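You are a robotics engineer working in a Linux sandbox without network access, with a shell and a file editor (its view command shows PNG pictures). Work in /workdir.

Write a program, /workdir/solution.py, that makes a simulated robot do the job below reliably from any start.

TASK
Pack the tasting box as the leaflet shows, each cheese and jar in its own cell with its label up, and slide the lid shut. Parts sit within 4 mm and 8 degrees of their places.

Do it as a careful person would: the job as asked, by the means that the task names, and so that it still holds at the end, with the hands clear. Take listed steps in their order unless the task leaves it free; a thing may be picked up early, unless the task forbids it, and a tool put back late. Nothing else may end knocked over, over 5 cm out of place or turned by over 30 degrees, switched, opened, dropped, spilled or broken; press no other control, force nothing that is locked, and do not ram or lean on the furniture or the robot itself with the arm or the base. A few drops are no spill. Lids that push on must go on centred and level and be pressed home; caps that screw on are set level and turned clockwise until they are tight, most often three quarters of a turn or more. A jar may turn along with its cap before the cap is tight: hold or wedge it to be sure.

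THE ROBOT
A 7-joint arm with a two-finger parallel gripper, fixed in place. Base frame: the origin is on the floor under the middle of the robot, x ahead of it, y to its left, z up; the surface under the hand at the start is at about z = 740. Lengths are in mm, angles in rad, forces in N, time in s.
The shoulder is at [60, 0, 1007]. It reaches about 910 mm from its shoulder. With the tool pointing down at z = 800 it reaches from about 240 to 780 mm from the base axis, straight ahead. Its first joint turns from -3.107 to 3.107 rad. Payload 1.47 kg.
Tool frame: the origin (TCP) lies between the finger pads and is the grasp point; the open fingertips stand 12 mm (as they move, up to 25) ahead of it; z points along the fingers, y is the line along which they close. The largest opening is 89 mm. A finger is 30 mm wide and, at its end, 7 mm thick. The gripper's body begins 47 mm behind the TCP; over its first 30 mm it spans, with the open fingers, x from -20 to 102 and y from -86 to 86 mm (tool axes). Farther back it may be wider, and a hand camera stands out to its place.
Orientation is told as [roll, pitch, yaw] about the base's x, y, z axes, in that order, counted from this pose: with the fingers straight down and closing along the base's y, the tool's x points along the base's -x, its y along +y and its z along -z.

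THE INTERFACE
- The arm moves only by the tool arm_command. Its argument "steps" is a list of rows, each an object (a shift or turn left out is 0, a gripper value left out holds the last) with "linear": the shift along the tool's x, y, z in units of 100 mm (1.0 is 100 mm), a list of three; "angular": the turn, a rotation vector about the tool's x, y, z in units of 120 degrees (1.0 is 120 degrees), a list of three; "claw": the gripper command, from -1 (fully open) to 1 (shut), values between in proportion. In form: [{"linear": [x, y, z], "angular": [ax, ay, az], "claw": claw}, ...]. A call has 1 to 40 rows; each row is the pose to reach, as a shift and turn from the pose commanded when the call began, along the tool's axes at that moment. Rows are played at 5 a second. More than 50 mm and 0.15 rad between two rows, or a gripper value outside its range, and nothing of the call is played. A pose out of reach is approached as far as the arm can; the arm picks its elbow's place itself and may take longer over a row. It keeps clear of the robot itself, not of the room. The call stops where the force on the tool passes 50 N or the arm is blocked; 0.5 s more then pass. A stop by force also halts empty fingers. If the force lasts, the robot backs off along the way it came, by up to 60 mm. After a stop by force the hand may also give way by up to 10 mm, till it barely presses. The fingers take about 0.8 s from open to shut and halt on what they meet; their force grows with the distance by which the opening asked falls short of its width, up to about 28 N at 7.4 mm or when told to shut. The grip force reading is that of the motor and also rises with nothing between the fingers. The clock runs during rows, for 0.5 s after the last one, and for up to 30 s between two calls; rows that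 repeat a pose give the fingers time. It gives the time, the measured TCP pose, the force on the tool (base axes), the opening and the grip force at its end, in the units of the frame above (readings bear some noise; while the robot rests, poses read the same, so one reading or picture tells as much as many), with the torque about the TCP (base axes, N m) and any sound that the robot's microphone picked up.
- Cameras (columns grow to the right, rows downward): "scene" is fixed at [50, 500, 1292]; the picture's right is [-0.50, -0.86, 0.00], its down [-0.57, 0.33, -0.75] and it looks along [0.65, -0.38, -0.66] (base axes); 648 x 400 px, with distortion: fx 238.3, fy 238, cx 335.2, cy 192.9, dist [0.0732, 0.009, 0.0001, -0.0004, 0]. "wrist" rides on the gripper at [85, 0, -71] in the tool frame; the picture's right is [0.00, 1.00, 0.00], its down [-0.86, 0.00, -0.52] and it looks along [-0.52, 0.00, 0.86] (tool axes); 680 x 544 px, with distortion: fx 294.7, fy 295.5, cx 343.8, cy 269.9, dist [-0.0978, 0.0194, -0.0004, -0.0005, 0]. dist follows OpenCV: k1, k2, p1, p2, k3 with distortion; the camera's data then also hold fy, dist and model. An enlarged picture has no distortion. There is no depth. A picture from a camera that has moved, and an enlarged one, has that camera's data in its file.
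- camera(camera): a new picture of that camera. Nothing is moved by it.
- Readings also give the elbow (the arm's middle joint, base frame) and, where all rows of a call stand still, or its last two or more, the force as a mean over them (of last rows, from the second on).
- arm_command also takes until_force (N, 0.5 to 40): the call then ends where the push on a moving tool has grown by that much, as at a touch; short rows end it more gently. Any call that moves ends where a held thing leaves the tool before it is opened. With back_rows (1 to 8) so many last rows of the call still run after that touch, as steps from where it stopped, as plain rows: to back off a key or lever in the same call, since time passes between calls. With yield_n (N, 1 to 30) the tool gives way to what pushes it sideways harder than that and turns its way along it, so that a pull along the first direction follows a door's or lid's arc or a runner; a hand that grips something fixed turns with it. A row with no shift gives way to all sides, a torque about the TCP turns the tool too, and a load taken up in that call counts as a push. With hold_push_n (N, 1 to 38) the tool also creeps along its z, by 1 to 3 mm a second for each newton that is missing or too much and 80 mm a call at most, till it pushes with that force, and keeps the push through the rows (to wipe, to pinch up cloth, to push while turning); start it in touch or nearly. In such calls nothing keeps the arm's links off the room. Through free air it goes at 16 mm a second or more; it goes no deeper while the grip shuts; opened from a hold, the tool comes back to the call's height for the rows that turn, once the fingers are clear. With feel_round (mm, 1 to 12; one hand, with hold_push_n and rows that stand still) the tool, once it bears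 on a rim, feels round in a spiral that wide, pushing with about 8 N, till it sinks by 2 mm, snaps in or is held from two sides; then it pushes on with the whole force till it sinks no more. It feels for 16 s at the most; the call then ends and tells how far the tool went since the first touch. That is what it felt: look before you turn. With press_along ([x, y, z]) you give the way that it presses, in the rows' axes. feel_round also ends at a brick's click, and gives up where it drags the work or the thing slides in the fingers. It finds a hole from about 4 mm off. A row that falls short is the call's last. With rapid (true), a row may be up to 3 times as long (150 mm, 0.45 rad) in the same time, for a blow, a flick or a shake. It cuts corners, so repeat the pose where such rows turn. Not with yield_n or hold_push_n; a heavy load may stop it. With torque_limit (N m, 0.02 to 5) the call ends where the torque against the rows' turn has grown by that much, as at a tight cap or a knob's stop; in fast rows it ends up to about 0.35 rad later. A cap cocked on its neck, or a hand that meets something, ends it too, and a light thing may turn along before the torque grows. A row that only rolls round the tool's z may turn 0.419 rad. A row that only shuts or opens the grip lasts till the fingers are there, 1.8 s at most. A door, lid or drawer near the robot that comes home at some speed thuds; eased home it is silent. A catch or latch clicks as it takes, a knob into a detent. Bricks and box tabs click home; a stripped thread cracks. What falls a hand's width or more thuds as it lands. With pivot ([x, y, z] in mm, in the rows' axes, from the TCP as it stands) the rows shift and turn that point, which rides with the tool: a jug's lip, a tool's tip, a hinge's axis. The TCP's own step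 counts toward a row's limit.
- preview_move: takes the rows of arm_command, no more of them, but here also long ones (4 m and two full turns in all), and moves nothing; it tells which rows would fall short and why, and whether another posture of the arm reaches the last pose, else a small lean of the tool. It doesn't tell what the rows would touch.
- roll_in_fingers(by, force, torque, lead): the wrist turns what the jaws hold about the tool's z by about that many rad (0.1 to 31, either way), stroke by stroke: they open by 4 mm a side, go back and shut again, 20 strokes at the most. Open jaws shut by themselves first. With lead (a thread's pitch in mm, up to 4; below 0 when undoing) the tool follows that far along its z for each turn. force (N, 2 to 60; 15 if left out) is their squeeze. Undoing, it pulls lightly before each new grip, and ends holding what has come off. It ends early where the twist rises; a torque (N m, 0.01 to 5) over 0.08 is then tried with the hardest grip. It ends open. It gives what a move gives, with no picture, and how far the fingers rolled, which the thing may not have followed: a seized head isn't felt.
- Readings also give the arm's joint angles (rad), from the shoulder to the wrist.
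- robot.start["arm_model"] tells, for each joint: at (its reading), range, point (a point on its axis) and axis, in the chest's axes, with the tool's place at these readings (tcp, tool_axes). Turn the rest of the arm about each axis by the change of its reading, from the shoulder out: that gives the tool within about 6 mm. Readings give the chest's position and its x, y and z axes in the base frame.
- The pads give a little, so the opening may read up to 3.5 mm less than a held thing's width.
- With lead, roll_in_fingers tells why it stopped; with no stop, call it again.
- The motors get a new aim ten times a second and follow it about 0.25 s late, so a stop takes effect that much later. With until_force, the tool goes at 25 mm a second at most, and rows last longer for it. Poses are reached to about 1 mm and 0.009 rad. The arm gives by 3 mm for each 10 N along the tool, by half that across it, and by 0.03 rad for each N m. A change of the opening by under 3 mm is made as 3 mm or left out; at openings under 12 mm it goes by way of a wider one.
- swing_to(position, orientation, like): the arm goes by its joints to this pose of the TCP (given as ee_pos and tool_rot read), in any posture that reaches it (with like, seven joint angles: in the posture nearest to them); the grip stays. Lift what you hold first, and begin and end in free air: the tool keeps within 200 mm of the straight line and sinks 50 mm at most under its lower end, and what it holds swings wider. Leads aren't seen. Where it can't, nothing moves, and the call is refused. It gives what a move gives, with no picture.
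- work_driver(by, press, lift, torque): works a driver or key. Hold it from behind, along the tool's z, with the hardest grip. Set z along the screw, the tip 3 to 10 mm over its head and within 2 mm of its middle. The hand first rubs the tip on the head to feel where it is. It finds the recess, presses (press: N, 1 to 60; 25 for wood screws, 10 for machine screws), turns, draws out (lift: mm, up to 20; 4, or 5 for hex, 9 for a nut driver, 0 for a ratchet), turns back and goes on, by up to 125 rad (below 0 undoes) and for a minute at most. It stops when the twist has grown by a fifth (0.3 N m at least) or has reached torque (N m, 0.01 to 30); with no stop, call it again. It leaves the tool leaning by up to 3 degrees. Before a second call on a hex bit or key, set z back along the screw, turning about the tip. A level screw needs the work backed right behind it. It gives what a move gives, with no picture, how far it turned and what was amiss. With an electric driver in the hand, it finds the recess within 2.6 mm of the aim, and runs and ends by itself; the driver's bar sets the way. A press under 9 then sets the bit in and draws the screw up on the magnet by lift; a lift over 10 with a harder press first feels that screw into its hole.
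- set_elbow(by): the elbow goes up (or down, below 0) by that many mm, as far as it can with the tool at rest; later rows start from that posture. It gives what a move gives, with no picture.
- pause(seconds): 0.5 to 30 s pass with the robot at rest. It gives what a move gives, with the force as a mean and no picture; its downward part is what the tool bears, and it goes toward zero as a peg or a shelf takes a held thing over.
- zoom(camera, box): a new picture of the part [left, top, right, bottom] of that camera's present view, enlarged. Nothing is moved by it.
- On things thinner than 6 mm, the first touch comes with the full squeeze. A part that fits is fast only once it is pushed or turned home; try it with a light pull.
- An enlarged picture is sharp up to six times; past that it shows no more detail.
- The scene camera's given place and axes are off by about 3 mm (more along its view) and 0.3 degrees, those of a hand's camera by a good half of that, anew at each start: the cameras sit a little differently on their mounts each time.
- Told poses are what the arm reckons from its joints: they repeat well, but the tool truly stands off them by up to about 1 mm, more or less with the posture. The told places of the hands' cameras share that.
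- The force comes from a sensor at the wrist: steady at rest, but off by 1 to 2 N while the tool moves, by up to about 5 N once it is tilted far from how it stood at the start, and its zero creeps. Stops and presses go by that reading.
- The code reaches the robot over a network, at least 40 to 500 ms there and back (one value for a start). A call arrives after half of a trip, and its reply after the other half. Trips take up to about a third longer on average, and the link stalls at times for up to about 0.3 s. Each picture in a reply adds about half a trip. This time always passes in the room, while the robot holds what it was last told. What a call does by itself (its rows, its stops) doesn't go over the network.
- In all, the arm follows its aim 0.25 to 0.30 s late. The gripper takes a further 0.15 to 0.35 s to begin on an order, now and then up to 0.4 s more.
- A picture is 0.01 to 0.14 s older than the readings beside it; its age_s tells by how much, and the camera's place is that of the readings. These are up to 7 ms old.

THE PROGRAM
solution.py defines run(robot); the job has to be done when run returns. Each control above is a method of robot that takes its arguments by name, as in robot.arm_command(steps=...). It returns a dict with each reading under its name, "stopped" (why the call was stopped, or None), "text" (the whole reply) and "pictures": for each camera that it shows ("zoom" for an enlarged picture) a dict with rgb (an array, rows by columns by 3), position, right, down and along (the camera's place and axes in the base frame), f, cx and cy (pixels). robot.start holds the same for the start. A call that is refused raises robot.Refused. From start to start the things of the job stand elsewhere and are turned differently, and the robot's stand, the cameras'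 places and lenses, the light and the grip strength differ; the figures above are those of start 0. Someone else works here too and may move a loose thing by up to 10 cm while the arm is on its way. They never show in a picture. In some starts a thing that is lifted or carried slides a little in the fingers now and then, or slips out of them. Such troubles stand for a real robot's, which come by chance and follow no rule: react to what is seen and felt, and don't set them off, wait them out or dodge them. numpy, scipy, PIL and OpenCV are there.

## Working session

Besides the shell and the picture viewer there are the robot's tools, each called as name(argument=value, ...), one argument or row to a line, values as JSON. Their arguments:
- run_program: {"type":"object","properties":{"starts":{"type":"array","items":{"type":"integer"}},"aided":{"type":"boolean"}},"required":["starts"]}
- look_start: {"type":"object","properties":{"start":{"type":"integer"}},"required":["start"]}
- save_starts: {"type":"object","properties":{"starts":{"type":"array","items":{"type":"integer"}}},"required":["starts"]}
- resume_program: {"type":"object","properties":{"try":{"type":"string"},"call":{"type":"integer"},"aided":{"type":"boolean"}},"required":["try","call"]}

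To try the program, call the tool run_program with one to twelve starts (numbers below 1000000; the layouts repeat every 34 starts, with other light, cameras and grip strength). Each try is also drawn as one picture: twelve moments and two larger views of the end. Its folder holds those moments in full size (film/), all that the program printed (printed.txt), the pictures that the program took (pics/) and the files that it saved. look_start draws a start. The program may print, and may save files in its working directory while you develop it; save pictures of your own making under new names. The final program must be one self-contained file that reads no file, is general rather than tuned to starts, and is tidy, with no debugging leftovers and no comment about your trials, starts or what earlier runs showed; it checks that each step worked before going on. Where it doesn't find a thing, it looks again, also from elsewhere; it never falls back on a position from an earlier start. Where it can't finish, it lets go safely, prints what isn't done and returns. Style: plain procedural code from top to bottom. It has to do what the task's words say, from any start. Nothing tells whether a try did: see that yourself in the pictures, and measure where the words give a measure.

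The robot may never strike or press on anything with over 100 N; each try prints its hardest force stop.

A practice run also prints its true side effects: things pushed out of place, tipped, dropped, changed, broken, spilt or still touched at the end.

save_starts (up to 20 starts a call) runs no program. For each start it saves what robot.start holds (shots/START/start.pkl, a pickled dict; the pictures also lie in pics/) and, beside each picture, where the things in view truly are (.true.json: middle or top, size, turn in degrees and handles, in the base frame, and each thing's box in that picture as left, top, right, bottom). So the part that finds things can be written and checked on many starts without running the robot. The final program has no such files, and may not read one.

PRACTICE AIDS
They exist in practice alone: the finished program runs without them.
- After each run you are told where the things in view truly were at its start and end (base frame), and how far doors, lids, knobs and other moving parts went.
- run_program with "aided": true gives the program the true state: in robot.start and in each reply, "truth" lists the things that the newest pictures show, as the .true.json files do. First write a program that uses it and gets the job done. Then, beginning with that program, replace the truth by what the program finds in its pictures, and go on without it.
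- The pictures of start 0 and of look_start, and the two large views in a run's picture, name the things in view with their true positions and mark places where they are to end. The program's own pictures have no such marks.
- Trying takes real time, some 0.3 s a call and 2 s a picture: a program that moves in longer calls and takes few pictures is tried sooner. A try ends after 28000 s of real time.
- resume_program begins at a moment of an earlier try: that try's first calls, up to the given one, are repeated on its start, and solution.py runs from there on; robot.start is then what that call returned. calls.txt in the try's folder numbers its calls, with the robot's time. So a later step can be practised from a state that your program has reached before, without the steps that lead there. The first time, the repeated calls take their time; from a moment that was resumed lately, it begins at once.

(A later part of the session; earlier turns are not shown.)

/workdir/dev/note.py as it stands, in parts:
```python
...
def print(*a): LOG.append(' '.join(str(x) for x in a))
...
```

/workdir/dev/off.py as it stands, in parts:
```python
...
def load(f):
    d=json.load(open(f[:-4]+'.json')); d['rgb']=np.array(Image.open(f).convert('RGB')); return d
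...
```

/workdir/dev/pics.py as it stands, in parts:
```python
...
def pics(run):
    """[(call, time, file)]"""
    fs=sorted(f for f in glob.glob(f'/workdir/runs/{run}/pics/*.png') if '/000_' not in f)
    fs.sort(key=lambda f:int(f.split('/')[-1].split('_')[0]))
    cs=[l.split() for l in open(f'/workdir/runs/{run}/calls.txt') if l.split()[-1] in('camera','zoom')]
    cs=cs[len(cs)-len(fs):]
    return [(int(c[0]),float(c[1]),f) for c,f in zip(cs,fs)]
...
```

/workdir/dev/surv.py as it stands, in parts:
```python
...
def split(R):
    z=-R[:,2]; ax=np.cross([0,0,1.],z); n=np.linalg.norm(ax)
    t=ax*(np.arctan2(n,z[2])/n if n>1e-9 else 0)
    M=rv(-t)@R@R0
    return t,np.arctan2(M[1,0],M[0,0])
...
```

run_program(
  starts=[1006,1007,1008,1009,1010,1011,1012,1013,1014,1015,1016,1026],
  aided=true,
)

```text
start 1006: the program ran to its end; ended at 1836 s after 964 calls; force stops 0; side effects: none; picture: runs/062_start1006/film.png
truly, at the start (base frame, mm): open tasting box middle [587.0, 115.0, 773.0], turned -2.0 degrees; cross divider middle [492.0, 326.0, 761.0], turned -66.0 degrees; cross divider middle [516.0, 272.0, 761.0], turned -66.0 degrees; baby chilli cheese middle [460.0, 561.0, 760.0], turned -82.0 degrees; mini fig jam jar middle [659.0, 296.0, 762.0], turned -118.0 degrees; baby nettle cheese middle [647.0, 564.0, 760.0], turned 13.0 degrees; baby young cheese middle [375.0, 19.0, 760.0], turned 158.0 degrees; mini mustard jar middle [405.0, 628.0, 762.0], turned 91.0 degrees; baby old cheese middle [395.0, 154.0, 760.0], turned 135.0 degrees; sliding box lid middle [502.0, -158.0, 763.0], turned -154.0 degrees; divider block middle [504.0, 299.0, 748.0], turned -66.0 degrees
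truly, at the end (base frame, mm): open tasting box middle [585.0, 122.0, 773.0], turned -72.0 degrees; sliding box lid middle [586.0, 118.0, 803.0], turned -72.0 degrees; divider block middle [504.0, 300.0, 748.0], turned -66.0 degrees; leaflet middle [845.0, 217.0, 873.0], turned -87.0 degrees; lid rest middle [487.0, -130.0, 747.0], turned -119.0 degrees
[183] LOST chilli cheese ([532.1, 185.8, 822.2], [0.0, -0.0, -102.48]) 
[470] LOST nettle cheese ([651.3, 145.6, 822.3], [0.15, -0.06, 20.62]) 
[570] LOST fig jar ([600.2, 165.3, 853.2], [-0.1, -0.05, 52.13]) 
[940] LOST old cheese ([394.6, 154.7, 798.5], [0.11, 0.05, 1.48]) 
[978] LOST old cheese ([394.5, 153.8, 797.7], [0.07, 0.28, 1.48]) 
[1027] LOST old cheese ([594.5, 108.2, 857.5], [-0.17, 0.12, -53.59]) 
[1492] LOST mustard jar ([405.1, 627.5, 793.4], [0.04, -0.16, 0.36]) 
done packing [2.9, 1.7, 1.4, 0.8, 1.1, 1.2, 0.7, 0.5]
[1707] LOST lid ([580.6, 136.1, 836.1], [-0.11, 0.0, -60.4]) 
The box is packed and shut.

start 1007: the program ran to its end; ended at 1221 s after 629 calls; force stops 0; side effects: none; picture: runs/062_start1007/film.png
truly, at the start (base frame, mm): open tasting box middle [560.0, 252.0, 773.0], turned -167.0 degrees; cross divider middle [591.0, 517.0, 761.0], turned -99.0 degrees; cross divider middle [581.0, 458.0, 761.0], turned -99.0 degrees; baby chilli cheese middle [411.0, 558.0, 760.0], turned 47.0 degrees; mini fig jam jar middle [349.0, 636.0, 762.0], turned -99.0 degrees; baby nettle cheese middle [474.0, 661.0, 760.0], turned 50.0 degrees; baby young cheese middle [458.0, 446.0, 760.0], turned 57.0 degrees; mini mustard jar middle [561.0, 606.0, 762.0], turned 137.0 degrees; baby old cheese middle [370.0, 370.0, 760.0], turned -3.0 degrees; sliding box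 lid middle [566.0, -19.0, 761.0], turned -79.0 degrees; lid rest middle [491.0, -14.0, 747.0], turned -106.0 degrees
truly, at the end (base frame, mm): open tasting box middle [586.0, 255.0, 773.0], turned -167.0 degrees; sliding box lid middle [583.0, 254.0, 803.0], turned -167.0 degrees; leaflet middle [810.0, 225.0, 873.0], turned -83.0 degrees; divider block middle [586.0, 488.0, 748.0], turned -100.0 degrees; lid rest middle [491.0, -14.0, 747.0], turned -106.0 degrees
[195] LOST chilli cheese ([628.6, 232.0, 823.3], [-0.01, 0.13, -99.79]) 
[392] LOST fig jar ([535.0, 370.0, 819.9], [-0.14, -0.07, 19.22]) 
[531] LOST old cheese ([370.3, 369.3, 798.3], [-0.41, 0.05, -3.58]) 
[610] LOST old cheese ([418.5, 352.5, 820.7], [26.67, -89.74, 9.17]) 
done packing [-0.1, -1.3, 0.9, 1.5, 0.7, 1.8, 1.1, 0.7]
[1093] LOST lid ([403.9, 213.9, 802.1], [-0.24, 0.0, -167.41]) 
The box is packed and shut.

start 1008: the program ran to its end; ended at 849 s after 442 calls; force stops 0; side effects: none; picture: runs/062_start1008/film.png
truly, at the start (base frame, mm): open tasting box middle [544.0, 112.0, 773.0], turned 177.0 degrees; cross divider middle [609.0, 354.0, 761.0], turned -96.0 degrees; cross divider middle [603.0, 294.0, 761.0], turned -96.0 degrees; baby chilli cheese middle [256.0, 152.0, 760.0], turned 62.0 degrees; mini fig jam jar middle [576.0, 439.0, 762.0], turned -141.0 degrees; baby nettle cheese middle [372.0, 449.0, 760.0], turned -44.0 degrees; baby young cheese middle [336.0, 546.0, 760.0], turned 124.0 degrees; mini mustard jar middle [386.0, 365.0, 762.0], turned 62.0 degrees; baby old cheese middle [348.0, 201.0, 760.0], turned 169.0 degrees; sliding box lid middle [434.0, -127.0, 763.0], turned -179.0 degrees; divider block middle [606.0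, 324.0, 748.0], turned -96.0 degrees
truly, at the end (base frame, mm): open tasting box middle [545.0, 110.0, 773.0], turned 176.0 degrees; sliding box lid middle [542.0, 110.0, 803.0], turned 176.0 degrees; leaflet middle [808.0, 133.0, 873.0], turned -89.0 degrees; divider block middle [606.0, 324.0, 748.0], turned -96.0 degrees; lid rest middle [406.0, -180.0, 747.0], turned -93.0 degrees
[197] LOST chilli cheese ([605.0, 74.4, 821.5], [-0.16, -0.07, -71.01]) 
[343] LOST fig jar ([574.4, 165.3, 852.9], [0.15, -0.17, 32.13]) 
[475] LOST old cheese ([484.2, 145.6, 822.9], [0.28, -0.37, -116.92]) 
done packing [-1.4, -2.7, 2.5, 2.0, 0.2, 1.2, 1.1, 0.8]
[676] LOST lid ([383.7, 120.8, 801.9], [0.34, -0.23, 175.69]) 
The box is packed and shut.

start 1009: the program ran to its end; ended at 905 s after 435 calls; force stops 0; side effects: none; picture: runs/062_start1009/film.png
truly, at the start (base frame, mm): open tasting box middle [496.0, 40.0, 773.0], turned -74.0 degrees; cross divider middle [540.0, 371.0, 761.0], turned -105.0 degrees; cross divider middle [525.0, 313.0, 761.0], turned -105.0 degrees; baby chilli cheese middle [446.0, 559.0, 760.0], turned 157.0 degrees; mini fig jam jar middle [563.0, 498.0, 762.0], turned 156.0 degrees; baby nettle cheese middle [545.0, 206.0, 760.0], turned -102.0 degrees; baby young cheese middle [258.0, 72.0, 760.0], turned 119.0 degrees; mini mustard jar middle [275.0, 406.0, 762.0], turned 122.0 degrees; baby old cheese middle [332.0, 279.0, 760.0], turned 10.0 degrees; sliding box lid middle [282.0, -123.0, 761.0], turned 103.0 degrees; divider block middle [532.0, 342.0, 748.0], turned -105.0 degrees; leaflet middle [732.0, 156.0, 873.0], turned -96.0 degrees
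truly, at the end (base frame, mm): open tasting box middle [494.0, 49.0, 773.0], turned -74.0 degrees; sliding box lid middle [496.0, 46.0, 803.0], turned -74.0 degrees; leaflet middle [732.0, 156.0, 873.0], turned -96.0 degrees; lid rest middle [347.0, -193.0, 747.0], turned -70.0 degrees; divider block middle [532.0, 342.0, 748.0], turned -105.0 degrees
[191] LOST chilli cheese ([509.8, 109.4, 821.3], [-0.05, -0.33, 38.5]) 
[421] LOST young cheese ([423.3, 91.0, 821.5], [-0.35, 0.1, -46.43]) 
[533] LOST old cheese ([485.5, -29.1, 756.6], [-0.32, 0.13, -6.5]) 
done packing [-3.5, 0.0, 1.9, 0.9, 0.9, 1.1, 0.7, 0.3]
[754] LOST lid ([555.2, -146.3, 821.6], [-0.38, -0.23, -68.59]) 
The box is packed and shut.

start 1010: the program ran to its end; ended at 990 s after 545 calls; force stops 0; side effects: none; picture: runs/062_start1010/film.png
truly, at the start (base frame, mm): open tasting box middle [546.0, 108.0, 773.0], turned -1.0 degrees; cross divider middle [565.0, 375.0, 761.0], turned -110.0 degrees; cross divider middle [545.0, 319.0, 761.0], turned -110.0 degrees; baby chilli cheese middle [362.0, 599.0, 760.0], turned -110.0 degrees; mini fig jam jar middle [351.0, 504.0, 762.0], turned 18.0 degrees; baby nettle cheese middle [404.0, 250.0, 760.0], turned -172.0 degrees; baby young cheese middle [303.0, 304.0, 760.0], turned -127.0 degrees; mini mustard jar middle [684.0, 472.0, 762.0], turned 82.0 degrees; baby old cheese middle [371.0, 131.0, 760.0], turned 40.0 degrees; sliding box lid middle [346.0, -27.0, 765.0], turned 96.0 degrees; lid rest middle [370.0, -76.0, 747.0], turned -75.0 degrees
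truly, at the end (base frame, mm): open tasting box middle [544.0, 110.0, 773.0], turned -72.0 degrees; sliding box lid middle [544.0, 106.0, 803.0], turned -71.0 degrees; leaflet middle [803.0, 91.0, 873.0], turned -89.0 degrees; divider block middle [554.0, 348.0, 748.0], turned -111.0 degrees; lid rest middle [370.0, -76.0, 747.0], turned -75.0 degrees
[192] LOST chilli cheese ([485.1, 145.2, 822.7], [-0.11, 0.17, -113.71]) 
[377] LOST fig jar ([529.4, 224.0, 821.5], [-0.15, -0.24, 23.54]) 
[438] LOST fig jar ([594.8, 230.8, 851.5], [-147.61, -89.25, -134.96]) 
[555] LOST old cheese ([426.6, 127.7, 858.0], [-0.11, -0.04, -20.8]) 
[598] LOST old cheese ([402.8, 130.4, 784.0], [-0.0, 0.0, -14.1]) 
done packing [0.0, -1.7, 0.4, 2.3, 0.6, 0.6, 1.6, 1.2]
[864] LOST lid ([613.5, -73.4, 805.6], [-0.4, -0.52, -66.59]) 
The box is packed and shut.

start 1011: the program ran to its end; ended at 1257 s after 663 calls; force stops 0; side effects: none; picture: runs/062_start1011/film.png
truly, at the start (base frame, mm): open tasting box middle [551.0, 162.0, 773.0], turned 92.0 degrees; cross divider middle [536.0, 454.0, 761.0], turned -63.0 degrees; cross divider middle [563.0, 400.0, 761.0], turned -63.0 degrees; baby chilli cheese middle [365.0, 656.0, 760.0], turned 148.0 degrees; mini fig jam jar middle [671.0, 292.0, 762.0], turned 39.0 degrees; baby nettle cheese middle [537.0, 572.0, 760.0], turned -146.0 degrees; baby young cheese middle [390.0, 432.0, 760.0], turned 92.0 degrees; mini mustard jar middle [400.0, 534.0, 762.0], turned 60.0 degrees; baby old cheese middle [422.0, 339.0, 760.0], turned 66.0 degrees; sliding box lid middle [374.0, -135.0, 759.0], turned 117.0 degrees; divider block middle [549.0, 427.0, 748.0], turned -63.0 degrees; lid rest middle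 [387.0, -21.0, 747.0], turned -101.0 degrees
truly, at the end (base frame, mm): open tasting box middle [555.0, 160.0, 773.0], turned 91.0 degrees; sliding box lid middle [555.0, 163.0, 803.0], turned 91.0 degrees; leaflet middle [847.0, 158.0, 873.0], turned -90.0 degrees; lid rest middle [387.0, -21.0, 747.0], turned -101.0 degrees; divider block middle [549.0, 427.0, 748.0], turned -63.0 degrees
[223] LOST chilli cheese ([324.6, 581.4, 798.0], [-0.32, 0.13, -2.09]) 
[376] LOST nettle cheese ([519.6, 223.9, 822.2], [0.26, 0.13, -64.99]) 
[728] LOST fig jar ([521.4, 158.6, 823.5], [-0.03, 0.05, -29.91]) 
[882] LOST old cheese ([584.9, 223.0, 754.5], [-0.17, -0.19, 23.77]) 
done packing [-3.1, 0.1, 0.7, 1.1, 1.9, 1.2, 1.5, 0.4]
[1092] LOST lid ([552.5, 320.9, 801.8], [-0.05, 0.11, 91.12]) 
The box is packed and shut.

start 1012: the program ran to its end; ended at 1408 s after 658 calls; force stops 0; side effects: none; picture: runs/062_start1012/film.png
truly, at the start (base frame, mm): open tasting box middle [490.0, 23.0, 773.0], turned 161.0 degrees; cross divider middle [660.0, 330.0, 761.0], turned -90.0 degrees; cross divider middle [660.0, 270.0, 761.0], turned -90.0 degrees; baby chilli cheese middle [711.0, 414.0, 760.0], turned 3.0 degrees; mini fig jam jar middle [687.0, 88.0, 762.0], turned 89.0 degrees; baby nettle cheese middle [593.0, 183.0, 760.0], turned -30.0 degrees; baby young cheese middle [389.0, 280.0, 760.0], turned 146.0 degrees; mini mustard jar middle [541.0, 348.0, 762.0], turned 11.0 degrees; baby old cheese middle [556.0, 431.0, 760.0], turned 28.0 degrees; sliding box lid middle [484.0, -334.0, 761.0], turned -131.0 degrees
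truly, at the end (base frame, mm): open tasting box middle [442.0, -75.0, 773.0], turned 135.0 degrees; cross divider middle [420.0, -52.0, 760.0], turned -46.0 degrees; cross divider middle [464.0, -97.0, 760.0], turned -37.0 degrees; baby chilli cheese middle [461.0, -145.0, 765.0], turned -116.0 degrees; mini fig jam jar middle [497.0, -97.0, 767.0], turned 135.0 degrees; baby nettle cheese middle [376.0, -49.0, 765.0], turned -68.0 degrees; baby young cheese middle [389.0, 280.0, 760.0], turned 146.0 degrees; mini mustard jar middle [541.0, 348.0, 762.0], turned 11.0 degrees; baby old cheese middle [556.0, 431.0, 760.0], turned 28.0 degrees; sliding box lid middle [484.0, -334.0, 761.0], turned -131.0 degrees; lid rest middle [522.0, -255.0, 747.0], turned -121.0 degrees
[324] LOST fig jar ([509.3, 4.3, 852.6], [0.08, -0.1, 51.58]) 
Stopped: the fig jar doesn't stay in its place.
Not done: the fig jar is not in its place; the young cheese is not in its place; the old cheese is not in its

start 1013: the program ran to its end; ended at 130 s after 39 calls; force stops 0; side effects: none; picture: runs/062_start1013/film.png
truly, at the start (base frame, mm): open tasting box middle [449.0, 89.0, 773.0], turned 101.0 degrees; cross divider middle [612.0, 341.0, 761.0], turned -76.0 degrees; cross divider middle [627.0, 283.0, 761.0], turned -76.0 degrees; baby chilli cheese middle [526.0, 453.0, 760.0], turned -16.0 degrees; mini fig jam jar middle [478.0, 323.0, 762.0], turned -172.0 degrees; baby nettle cheese middle [372.0, 264.0, 760.0], turned -71.0 degrees; baby young cheese middle [332.0, 497.0, 760.0], turned -82.0 degrees; mini mustard jar middle [382.0, 412.0, 762.0], turned 3.0 degrees; baby old cheese middle [274.0, 275.0, 760.0], turned -2.0 degrees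; sliding box lid middle [420.0, -128.0, 757.0], turned 177.0 degrees; divider block middle [620.0, 312.0, 748.0], turned -76.0 degrees
truly, at the end (base frame, mm): open tasting box middle [449.0, 89.0, 773.0], turned 101.0 degrees; cross divider middle [612.0, 341.0, 761.0], turned -76.0 degrees; cross divider middle [627.0, 283.0, 761.0], turned -76.0 degrees; baby chilli cheese middle [526.0, 453.0, 760.0], turned -16.0 degrees; mini fig jam jar middle [478.0, 323.0, 762.0], turned -172.0 degrees; baby nettle cheese middle [372.0, 264.0, 760.0], turned -71.0 degrees; baby young cheese middle [332.0, 497.0, 760.0], turned -82.0 degrees; mini mustard jar middle [382.0, 412.0, 762.0], turned 3.0 degrees; baby old cheese middle [274.0, 275.0, 760.0], turned -2.0 degrees; sliding box lid middle [420.0, -128.0, 757.0], turned 177.0 degrees; leaflet middle [713.0, -35.0, 873.0], turned -89.0 degrees; divider block middle [620.0, 312.0, 748.0], turned -76.0 degrees; lid rest middle [308.0, -216.0, 747.0], turned -86.0 degrees
Stopped: the box can't be measured from all sides.
Not done: the first divider is not in its place; the second divider is not in its place; the chilli cheese is

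start 1014: the program ran to its end; ended at 644 s after 290 calls; force stops 0; side effects: none; picture: runs/062_start1014/film.png
truly, at the start (base frame, mm): open tasting box middle [503.0, 207.0, 773.0], turned -117.0 degrees; cross divider middle [549.0, 490.0, 761.0], turned -86.0 degrees; cross divider middle [554.0, 430.0, 761.0], turned -86.0 degrees; baby chilli cheese middle [429.0, 651.0, 760.0], turned 145.0 degrees; mini fig jam jar middle [361.0, 420.0, 762.0], turned 72.0 degrees; baby nettle cheese middle [307.0, 703.0, 760.0], turned -66.0 degrees; baby young cheese middle [412.0, 543.0, 760.0], turned 170.0 degrees; mini mustard jar middle [326.0, 322.0, 762.0], turned -91.0 degrees; baby old cheese middle [285.0, 593.0, 760.0], turned -148.0 degrees; sliding box lid middle [465.0, -122.0, 763.0], turned 91.0 degrees; lid rest middle [444.0, -87.0, 747.0], turned -70.0 degrees
truly, at the end (base frame, mm): open tasting box middle [505.0, 207.0, 773.0], turned -118.0 degrees; cross divider middle [520.0, 236.0, 760.0], turned -118.0 degrees; cross divider middle [491.0, 180.0, 760.0], turned -118.0 degrees; baby chilli cheese middle [562.0, 248.0, 765.0], turned 86.0 degrees; mini fig jam jar middle [514.0, 280.0, 767.0], turned 62.0 degrees; baby nettle cheese middle [504.0, 137.0, 765.0], turned -50.0 degrees; baby young cheese middle [412.0, 543.0, 760.0], turned 170.0 degrees; mini mustard jar middle [326.0, 322.0, 762.0], turned -91.0 degrees; baby old cheese middle [285.0, 593.0, 760.0], turned -148.0 degrees; sliding box lid middle [465.0, -122.0, 763.0], turned 91.0 degrees; leaflet middle [753.0, 209.0, 873.0], turned -97.0 degrees; divider block middle [552.0, 460.0, 748.0], turned -86.0 degrees
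[283] LOST chilli cheese ([312.7, 501.4, 784.1], [-0.16, -0.24, -4.9]) 
[486] LOST fig jar ([492.4, 274.9, 852.8], [-0.24, -0.09, -51.31]) 
Stopped: there is no way to grip the fig jar.
Not done: the fig jar is not in its place; the young cheese is not in its place; the old cheese is not in its

start 1015: the program ran to its end; ended at 1332 s after 698 calls; force stops 0; side effects: none; picture: runs/062_start1015/film.png
truly, at the start (base frame, mm): open tasting box middle [470.0, 145.0, 773.0], turned -79.0 degrees; cross divider middle [531.0, 422.0, 761.0], turned -97.0 degrees; cross divider middle [524.0, 363.0, 761.0], turned -97.0 degrees; baby chilli cheese middle [399.0, 457.0, 760.0], turned 82.0 degrees; mini fig jam jar middle [531.0, 536.0, 762.0], turned 56.0 degrees; baby nettle cheese middle [288.0, 412.0, 760.0], turned -34.0 degrees; baby young cheese middle [297.0, 181.0, 760.0], turned 104.0 degrees; mini mustard jar middle [423.0, 544.0, 762.0], turned -111.0 degrees; baby old cheese middle [353.0, 316.0, 760.0], turned -1.0 degrees; sliding box lid middle [422.0, -107.0, 758.0], turned -16.0 degrees; leaflet middle [750.0, 77.0, 873.0], turned -93.0 degrees
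truly, at the end (base frame, mm): open tasting box middle [470.0, 151.0, 773.0], turned -79.0 degrees; sliding box lid middle [470.0, 147.0, 803.0], turned -79.0 degrees; leaflet middle [750.0, 77.0, 873.0], turned -93.0 degrees; divider block middle [529.0, 393.0, 748.0], turned -97.0 degrees
[176] LOST chilli cheese ([428.9, 412.1, 818.7], [0.0, -0.0, -9.2]) 
[248] LOST chilli cheese ([422.2, 434.9, 819.0], [-73.4, -76.08, -122.83]) 
[704] LOST old cheese ([395.5, 256.6, 858.8], [-0.25, -0.02, -3.7]) 
[744] LOST old cheese ([368.1, 294.7, 858.7], [0.11, 0.04, -3.5]) 
[902] LOST old cheese ([302.5, 202.4, 811.9], [-60.67, 89.88, 28.69]) 
done packing [0.2, 0.6, 1.3, 2.7, 1.5, 0.4, 1.1, 1.6]
[1207] LOST lid ([501.6, -10.5, 802.1], [-0.04, 0.0, -79.6]) 
The box is packed and shut.

start 1016: the program ran to its end; ended at 1387 s after 699 calls; force stops 0; side effects: none; picture: runs/062_start1016/film.png
truly, at the start (base frame, mm): open tasting box middle [476.0, 75.0, 773.0], turned -101.0 degrees; cross divider middle [594.0, 313.0, 761.0], turned -117.0 degrees; cross divider middle [567.0, 259.0, 761.0], turned -117.0 degrees; baby chilli cheese middle [383.0, 546.0, 760.0], turned -80.0 degrees; mini fig jam jar middle [259.0, 40.0, 762.0], turned 163.0 degrees; baby nettle cheese middle [332.0, 277.0, 760.0], turned -72.0 degrees; baby young cheese middle [297.0, 164.0, 760.0], turned 35.0 degrees; mini mustard jar middle [249.0, 489.0, 762.0], turned -123.0 degrees; baby old cheese middle [375.0, 430.0, 760.0], turned 84.0 degrees; sliding box lid middle [440.0, -171.0, 763.0], turned 33.0 degrees; lid rest middle [397.0, -141.0, 747.0], turned -105.0 degrees; leaflet middle [758.0, -36.0, 873.0], turned -92.0 degrees
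truly, at the end (base frame, mm): open tasting box middle [477.0, 81.0, 773.0], turned -100.0 degrees; sliding box lid middle [477.0, 77.0, 803.0], turned -100.0 degrees; divider block middle [581.0, 286.0, 748.0], turned -117.0 degrees; leaflet middle [758.0, -36.0, 873.0], turned -92.0 degrees; lid rest middle [397.0, -141.0, 747.0], turned -105.0 degrees
[133] LOST second divider ([574.9, 259.9, 829.7], [0.17, -0.11, 66.48]) 
[234] LOST chilli cheese ([521.8, 132.0, 755.0], [-0.01, -0.18, -33.83]) 
[378] LOST fig jar ([508.0, 72.9, 822.6], [-0.11, -0.07, -15.03]) 
[504] LOST old cheese ([434.1, 315.7, 820.1], [0.31, -0.0, -13.32]) 
[579] LOST old cheese ([353.7, 419.1, 809.6], [-179.94, 0.08, 179.91]) 
[907] LOST old cheese ([338.2, 408.9, 797.9], [0.04, -0.2, 7.99]) 
done packing [-0.8, 0.5, 2.2, 1.2, 2.8, 0.9, 0.9, 1.3]
[1143] LOST lid ([449.3, -79.0, 802.4], [-0.23, 0.29, -99.78]) 
[1187] LOST lid ([488.3, -6.1, 835.0], [-4.84, -0.63, -94.75]) 
The box is packed and shut.

start 1026: the program ran to its end; ended at 1619 s after 729 calls; force stops 0; side effects: none; picture: runs/062_start1026/film.png
truly, at the start (base frame, mm): open tasting box middle [209.0, -418.0, 773.0], turned 172.0 degrees; cross divider middle [472.0, -558.0, 761.0], turned -165.0 degrees; cross divider middle [415.0, -573.0, 761.0], turned -165.0 degrees; baby chilli cheese middle [466.0, -247.0, 760.0], turned 147.0 degrees; mini fig jam jar middle [369.0, -341.0, 762.0], turned 124.0 degrees; baby nettle cheese middle [418.0, -446.0, 760.0], turned 142.0 degrees; baby young cheese middle [268.0, -557.0, 760.0], turned -114.0 degrees; mini mustard jar middle [619.0, -418.0, 762.0], turned 157.0 degrees; baby old cheese middle [271.0, -282.0, 760.0], turned 38.0 degrees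; sliding box lid middle [-42.0, -322.0, 763.0], turned -163.0 degrees; lid rest middle [-61.0, -284.0, 747.0], turned 145.0 degrees; leaflet middle [122.0, -728.0, 873.0], turned 173.0 degrees
truly, at the end (base frame, mm): open tasting box middle [128.0, -554.0, 773.0], turned 135.0 degrees; cross divider middle [106.0, -532.0, 760.0], turned 133.0 degrees; cross divider middle [149.0, -577.0, 760.0], turned 137.0 degrees; baby chilli cheese middle [145.0, -622.0, 765.0], turned 69.0 degrees; mini fig jam jar middle [187.0, -580.0, 767.0], turned -45.0 degrees; baby nettle cheese middle [60.0, -533.0, 765.0], turned 21.0 degrees; baby young cheese middle [248.0, -622.0, 760.0], turned -108.0 degrees; mini mustard jar middle [619.0, -418.0, 762.0], turned 157.0 degrees; baby old cheese middle [271.0, -282.0, 760.0], turned 38.0 degrees; sliding box lid middle [-42.0, -322.0, 763.0], turned -163.0 degrees; leaflet middle [108.0, -766.0, 873.0], turned 171.0 degrees; divider block middle [444.0, -566.0, 748.0], turned -165.0 degrees; lid rest middle [-61.0, -284.0, 747.0], turned 145.0 degrees
[194] LOST chilli cheese ([268.7, -457.2, 797.9], [-0.11, 0.04, -30.3]) 
[282] LOST fig jar ([263.7, -422.8, 852.5], [0.22, 0.09, -51.47]) 
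Stopped: the fig jar doesn't stay in its place.
Not done: the fig jar is not in its place; the young cheese is not in its place; the old cheese is not in its
```

```bash
cd /workdir; for s in 1013; do sed 's/|F.*//' runs/062_start$s/log.txt | cut -c1-140; done; echo; sed -n '/INJECTED fig/,$p' runs/062_start1012/log.txt | sed 's/|F.*//' | cut -c1-130 | head -40; echo;  sed -n '/INJECTED fig/,$p' runs/062_start1014/log.txt | sed 's/|F.*//' | cut -c1-130 | head -30
```

```text
[19] found leaflet 0.36 ([620.8, -34.5, 740.0], [-27.0, -0.0, -88.74]) 
[54] slid box 0.55 -> 0.57 by 0  
[54] spot box q 0.55 moved 4.6 ([454.0, 88.4, 740.0], [0.0, -0.0, 100.53]) 
[63] slid box 0.60 -> 0.66 by 3  
[63] spot box q 0.60 moved 5.6 ([449.4, 85.2, 740.1], [0.0, -0.0, 100.55]) 
[71] slid box 0.61 -> 0.68 by 3  
[71] spot box q 0.61 moved 5.6 ([453.6, 88.8, 740.1], [0.0, -0.0, 100.54]) 
[78] spot box q 0.65 moved 7.1 ([449.7, 94.8, 740.1], [0.0, -0.0, 100.59]) 
[87] slid box 0.59 -> 0.64 by 3  
[87] spot box q 0.59 moved 5.0 ([445.5, 90.6, 740.1], [0.0, -0.0, 100.58]) 
[95] spot box q 0.71 moved 4.8 ([448.8, 94.2, 740.2], [0.0, -0.0, 100.65]) 
[100] spot box q 0.73 moved 5.2 ([453.0, 91.2, 740.2], [0.0, -0.0, 100.6]) 
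[106] slid box 0.60 -> 0.65 by 2  
[106] spot box q 0.60 moved 7.1 ([449.7, 84.9, 740.2], [0.0, -0.0, 100.56]) 
[111] slid box 0.55 -> 0.57 by 3  
[111] spot box q 0.55 moved 0.4 ([449.3, 85.0, 740.2], [0.0, -0.0, 100.59]) 
[116] slid box 0.60 -> 0.66 by 3  
[116] spot box q 0.60 moved 0.3 ([449.6, 85.1, 740.2], [-0.0, -0.0, 100.59]) 
[123] spot box q 0.71 moved 5.2 ([453.4, 88.6, 740.3], [0.0, -0.0, 100.54]) 
[128] spot box q 0.71 moved 7.2 ([449.1, 94.5, 740.3], [-0.0, -0.0, 100.67]) 
Stopped: the box can't be measured from all sides.
Not done: the first divider is not in its place; the second divider is not in its place; the chilli cheese is not in its place; the nettle c

[324] INJECTED fig jar ([-23.9, 14.0, 112.7], [0.08, -0.1, -109.16]) 
[324] LOST fig jar ([509.3, 4.3, 852.6], [0.08, -0.1, 51.58]) 
[343] any way [566.  42. 768.] standing 0.12 leaning 0.44 lying 0.53  
[343] any way [335. 286. 774.] standing 0.00 leaning 0.00 lying 0.23  
[343] any way [ 335. -278.  774.] standing 0.00 leaning 0.00 lying 0.29  
[343] nearby fig jar q 0.53 ([561.1, 18.3, 766.1], [88.36, 51.41, 157.64]) 
[369] take fig jar [510.51, 0.08, 798.49, 1.13, -0.0, 0.0]  
[379] spot fig jar q 0.63 moved 3.8 ([563.6, 21.2, 766.1], [88.36, 51.41, 159.24]) 
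[387] stop stopped in row 6: the force on the tool changed by as much as was asked; the commanded pose now lies on the row's line,
[387] missed fig jar  
[389] take fig jar [508.83, 0.07, 797.06, 1.17, 0.28, -0.12]  
[393] spot fig jar q 0.54 moved 1.7 ([564.0, 22.9, 766.1], [88.36, 51.41, 158.4]) 
[401] stop stopped in row 5: the force on the tool changed by as much as was asked; the commanded pose now lies on the row's line,
[401] missed fig jar  
[403] take fig jar [513.43, 0.08, 798.49, -0.44, 0.0, 0.0]  
[410] spot fig jar q 0.54 moved 2.6 ([562.3, 20.9, 766.1], [88.36, 51.41, 157.7]) 
[417] stop stopped in row 6: the force on the tool changed by as much as was asked; the commanded pose now lies on the row's line,
[417] missed fig jar  
[419] take fig jar [511.89, 0.08, 801.99, 1.12, -0.0, -0.0]  
[433] stop stopped in row 7: the force on the tool changed by as much as was asked; the commanded pose now lies on the row's line,
[433] missed fig jar  
[436] take fig jar [508.04, 0.06, 800.4, 1.17, 0.28, -0.12]  
[439] spot fig jar q 0.59 moved 1.8 ([564.0, 23.0, 766.1], [88.36, 51.41, 158.36]) 
[447] stop stopped in row 5: the force on the tool changed by as much as was asked; the commanded pose now lies on the row's line,
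[447] missed fig jar  
[449] take fig jar [513.53, 0.08, 801.99, -0.44, 0.0, 0.0]  
[456] spot fig jar q 0.54 moved 2.8 ([562.3, 20.7, 766.1], [88.36, 51.41, 157.74]) 
[462] stop stopped in row 7: the force on the tool changed by as much as was asked; the commanded pose now lies on the row's line,
[462] missed fig jar  
[464] take fig jar [511.87, 0.08, 804.99, 1.12, -0.0, 0.0]  
[478] stop stopped in row 8: the force on the tool changed by as much as was asked; the commanded pose now lies on the row's line,
[478] missed fig jar  
[480] take fig jar [509.56, 0.07, 804.22, 1.16, 0.18, -0.08]  
[484] spot fig jar q 0.53 moved 1.3 ([563.9, 22.8, 766.1], [88.36, 51.41, 158.28]) 
[492] stop stopped in row 7: the force on the tool changed by as much as was asked; the commanded pose now lies on the row's line,
[492] missed fig jar  
[494] take fig jar [507.22, 0.06, 801.95, 1.16, 0.37, -0.16]  
[498] spot fig jar q 0.52 moved 1.4 ([564.6, 24.0, 766.1], [88.36, 51.41, 158.7]) 
[505] stop stopped in row 5: the force on the tool changed by as much as was asked; the commanded pose now lies on the row's line,
[505] missed fig jar  

[486] INJECTED fig jar ([-54.1, -40.4, 112.9], [-0.24, -0.09, 65.68]) 
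[486] LOST fig jar ([492.4, 274.9, 852.8], [-0.24, -0.09, -51.31]) 
[506] any way [514. 276. 768.] standing 0.12 leaning 0.33 lying 0.57  
[506] any way [243. 173. 774.] standing 0.00 leaning 0.00 lying 0.31  
[506] any way [255.  77. 774.] standing 0.00 leaning 0.00 lying 0.40  
[506] nearby fig jar q 0.57 ([500.0, 285.7, 759.3], [63.21, -62.53, 88.03]) 
[531] take fig jar [535.99, 0.54, 795.88, -1.0, 0.0, 0.0]  
[538] spot fig jar q 0.53 moved 4.5 ([496.2, 288.0, 759.3], [63.21, -62.53, 88.87]) 
[546] stop stopped in row 5: the force on the tool changed by as much as was asked; the commanded pose now lies on the row's line,
[546] missed fig jar  
[567] stop stopped in row 6: the force on the tool changed by as much as was asked; the commanded pose now lies on the row's line,
[567] pressing ([0.6, 0.1, -6.1], [-0.23, -0.17, -0.02]) 
[591] any way [514. 275. 768.] standing 0.12 leaning 0.39 lying 0.56  
[591] any way [249. 553. 774.] standing 0.00 leaning 0.00 lying 0.25  
[591] any way [249. 157. 774.] standing 0.00 leaning 0.00 lying 0.15  
[591] nearby fig jar q 0.56 ([498.6, 284.3, 764.6], [21.49, -82.26, 134.14]) 
[619] take fig jar [541.15, 0.55, 805.08, 0.6, -0.11, 0.17]  
[631] spot fig jar q 0.50 moved 0.8 ([499.0, 285.0, 764.6], [21.49, -82.26, 138.78]) 
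[640] stop stopped in row 7: the force on the tool changed by as much as was asked; the commanded pose now lies on the row's line,
[640] missed fig jar  
Stopped: there is no way to grip the fig jar.
Not done: the fig jar is not in its place; the young cheese is not in its place; the old cheese is not in its place; the mustard j
```

```bash
cd /workdir && cat dev/pics.py; sed -n '/INJECTED fig/,$p' runs/062_start1026/log.txt | sed 's/|F.*//' | cut -c1-130 | head -12; python3 - <<'E'
import glob,json,os
from PIL import Image
ims=[]
for s,t0,t1 in (1012,326,344),(1014,488,507),(1026,284,305):
    run=f'/workdir/runs/062_start{s}'
    fs=sorted(glob.glob(run+'/pics/*_wrist.png'),key=lambda f:int(os.path.basename(f).split('_')[0]))
    sel=[f for f in fs if t0<json.load(open(f[:-4]+'.json')).get('time_s',json.load(open(f[:-4]+'.json')).get('clock',-1))<t1]
    print(s,[os.path.basename(f) for f in sel], list(json.load(open(fs[5][:-4]+'.json'))))
E
```

```text
import glob,sys
def pics(run):
    """[(call, time, file)]"""
    fs=sorted(f for f in glob.glob(f'/workdir/runs/{run}/pics/*.png') if '/000_' not in f)
    fs.sort(key=lambda f:int(f.split('/')[-1].split('_')[0]))
    cs=[l.split() for l in open(f'/workdir/runs/{run}/calls.txt') if l.split()[-1] in('camera','zoom')]
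    cs=cs[len(cs)-len(fs):]
    return [(int(c[0]),float(c[1]),f) for c,f in zip(cs,fs)]
def at(run,t): return min(pics(run),key=lambda p:abs(p[1]-t))[2]
if __name__=='__main__':
    # pics.py RUN l,t,r,b cols width t1 t2 ...
    from PIL import Image, ImageDraw
    run=sys.argv[1]; box=eval(sys.argv[2]); cols=int(sys.argv[3]); w=int(sys.argv[4]); ts=[float(t) for t in sys.argv[5:]]
    h=int(w*(box[3]-box[1])/(box[2]-box[0]))
    W=Image.new('RGB',(cols*w,h*((len(ts)+cols-1)//cols)))
    for k,t in enumerate(ts):
        f=at(run,t); im=Image.open(f).convert('RGB')
        if 'zoom' not in f: im=im.crop(box)
        im=im.resize((w,h),Image.LANCZOS); ImageDraw.Draw(im).text((3,3),f'{t:.0f} '+f.split('/')[-1],fill=(255,255,0)); W.paste(im,(w*(k%cols),h*(k//cols)))
    W.save('/workdir/dev/m.png')
[282] INJECTED fig jar ([-52.3, -2.7, 112.6], [0.23, 0.11, 136.18]) 
[282] LOST fig jar ([263.7, -422.8, 852.5], [0.22, 0.09, -51.47]) 
[302] spot box q 0.91 moved 2.5 ([212.7, -416.3, 739.8], [0.01, 0.01, 173.21]) 
[302] any way [ 278. -381.  768.] standing 0.12 leaning 0.49 lying 0.53  
[302] any way [ 105. -195.  774.] standing 0.00 leaning 0.00 lying 0.30  
[302] any way [  48. -198.  774.] standing 0.00 leaning 0.00 lying 0.27  
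[302] nearby fig jar q 0.53 ([276.9, -397.5, 770.2], [18.46, 77.36, 103.16]) 
[326] take fig jar [435.23, -1.04, 794.26, 0.94, -0.0, 0.0]  
[343] stop stopped in row 9: the force on the tool changed by as much as was asked; the commanded pose now lies on the row's line,
[343] missed fig jar  
[345] take fig jar [437.9, -1.03, 806.76, 0.78, -0.0, 0.0]  
[354] stop stopped in row 11: the force on the tool changed by as much as was asked; the commanded pose now lies on the row's line
1012 [] ['position', 'right', 'down', 'along', 'f', 'cx', 'cy', 'fy', 'dist', 'model', 'age_s']
1014 [] ['position', 'right', 'down', 'along', 'f', 'cx', 'cy', 'fy', 'dist', 'model', 'age_s']
1026 [] ['position', 'right', 'down', 'along', 'f', 'cx', 'cy', 'fy', 'dist', 'model', 'age_s']
```

```bash
cd /workdir && python3 - <<'E'
import sys; sys.path.insert(0,'dev')
from pics import *
from PIL import Image
rows=[]
for s,t0,t1 in (1012,325,344),(1014,487,507),(1026,283,303):
    sel=[p for p in pics(f'062_start{s}') if t0<p[1]<t1]; print(s,[(p[1],p[2][-14:]) for p in sel]); rows.append(sel[:4])
W=Image.new('RGB',(4*440,3*330))
for r,sel in enumerate(rows):
    for c,p in enumerate(sel): W.paste(Image.open(p[2]).crop((190,70,490,295)).resize((440,330),Image.LANCZOS),(440*c,330*r))
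W.save('dev/m.png')
E
```

```text
1012 [(329.9, '/191_wrist.png'), (334.3, '/193_wrist.png'), (338.7, '/196_wrist.png'), (343.1, '/198_wrist.png')]
1014 [(492.4, '/261_wrist.png'), (497.1, '/263_wrist.png'), (501.9, '/266_wrist.png'), (506.6, '/268_wrist.png')]
1026 [(289.6, '/168_wrist.png'), (293.9, '/170_wrist.png'), (298.2, '/173_wrist.png'), (302.5, '/175_wrist.png')]
```

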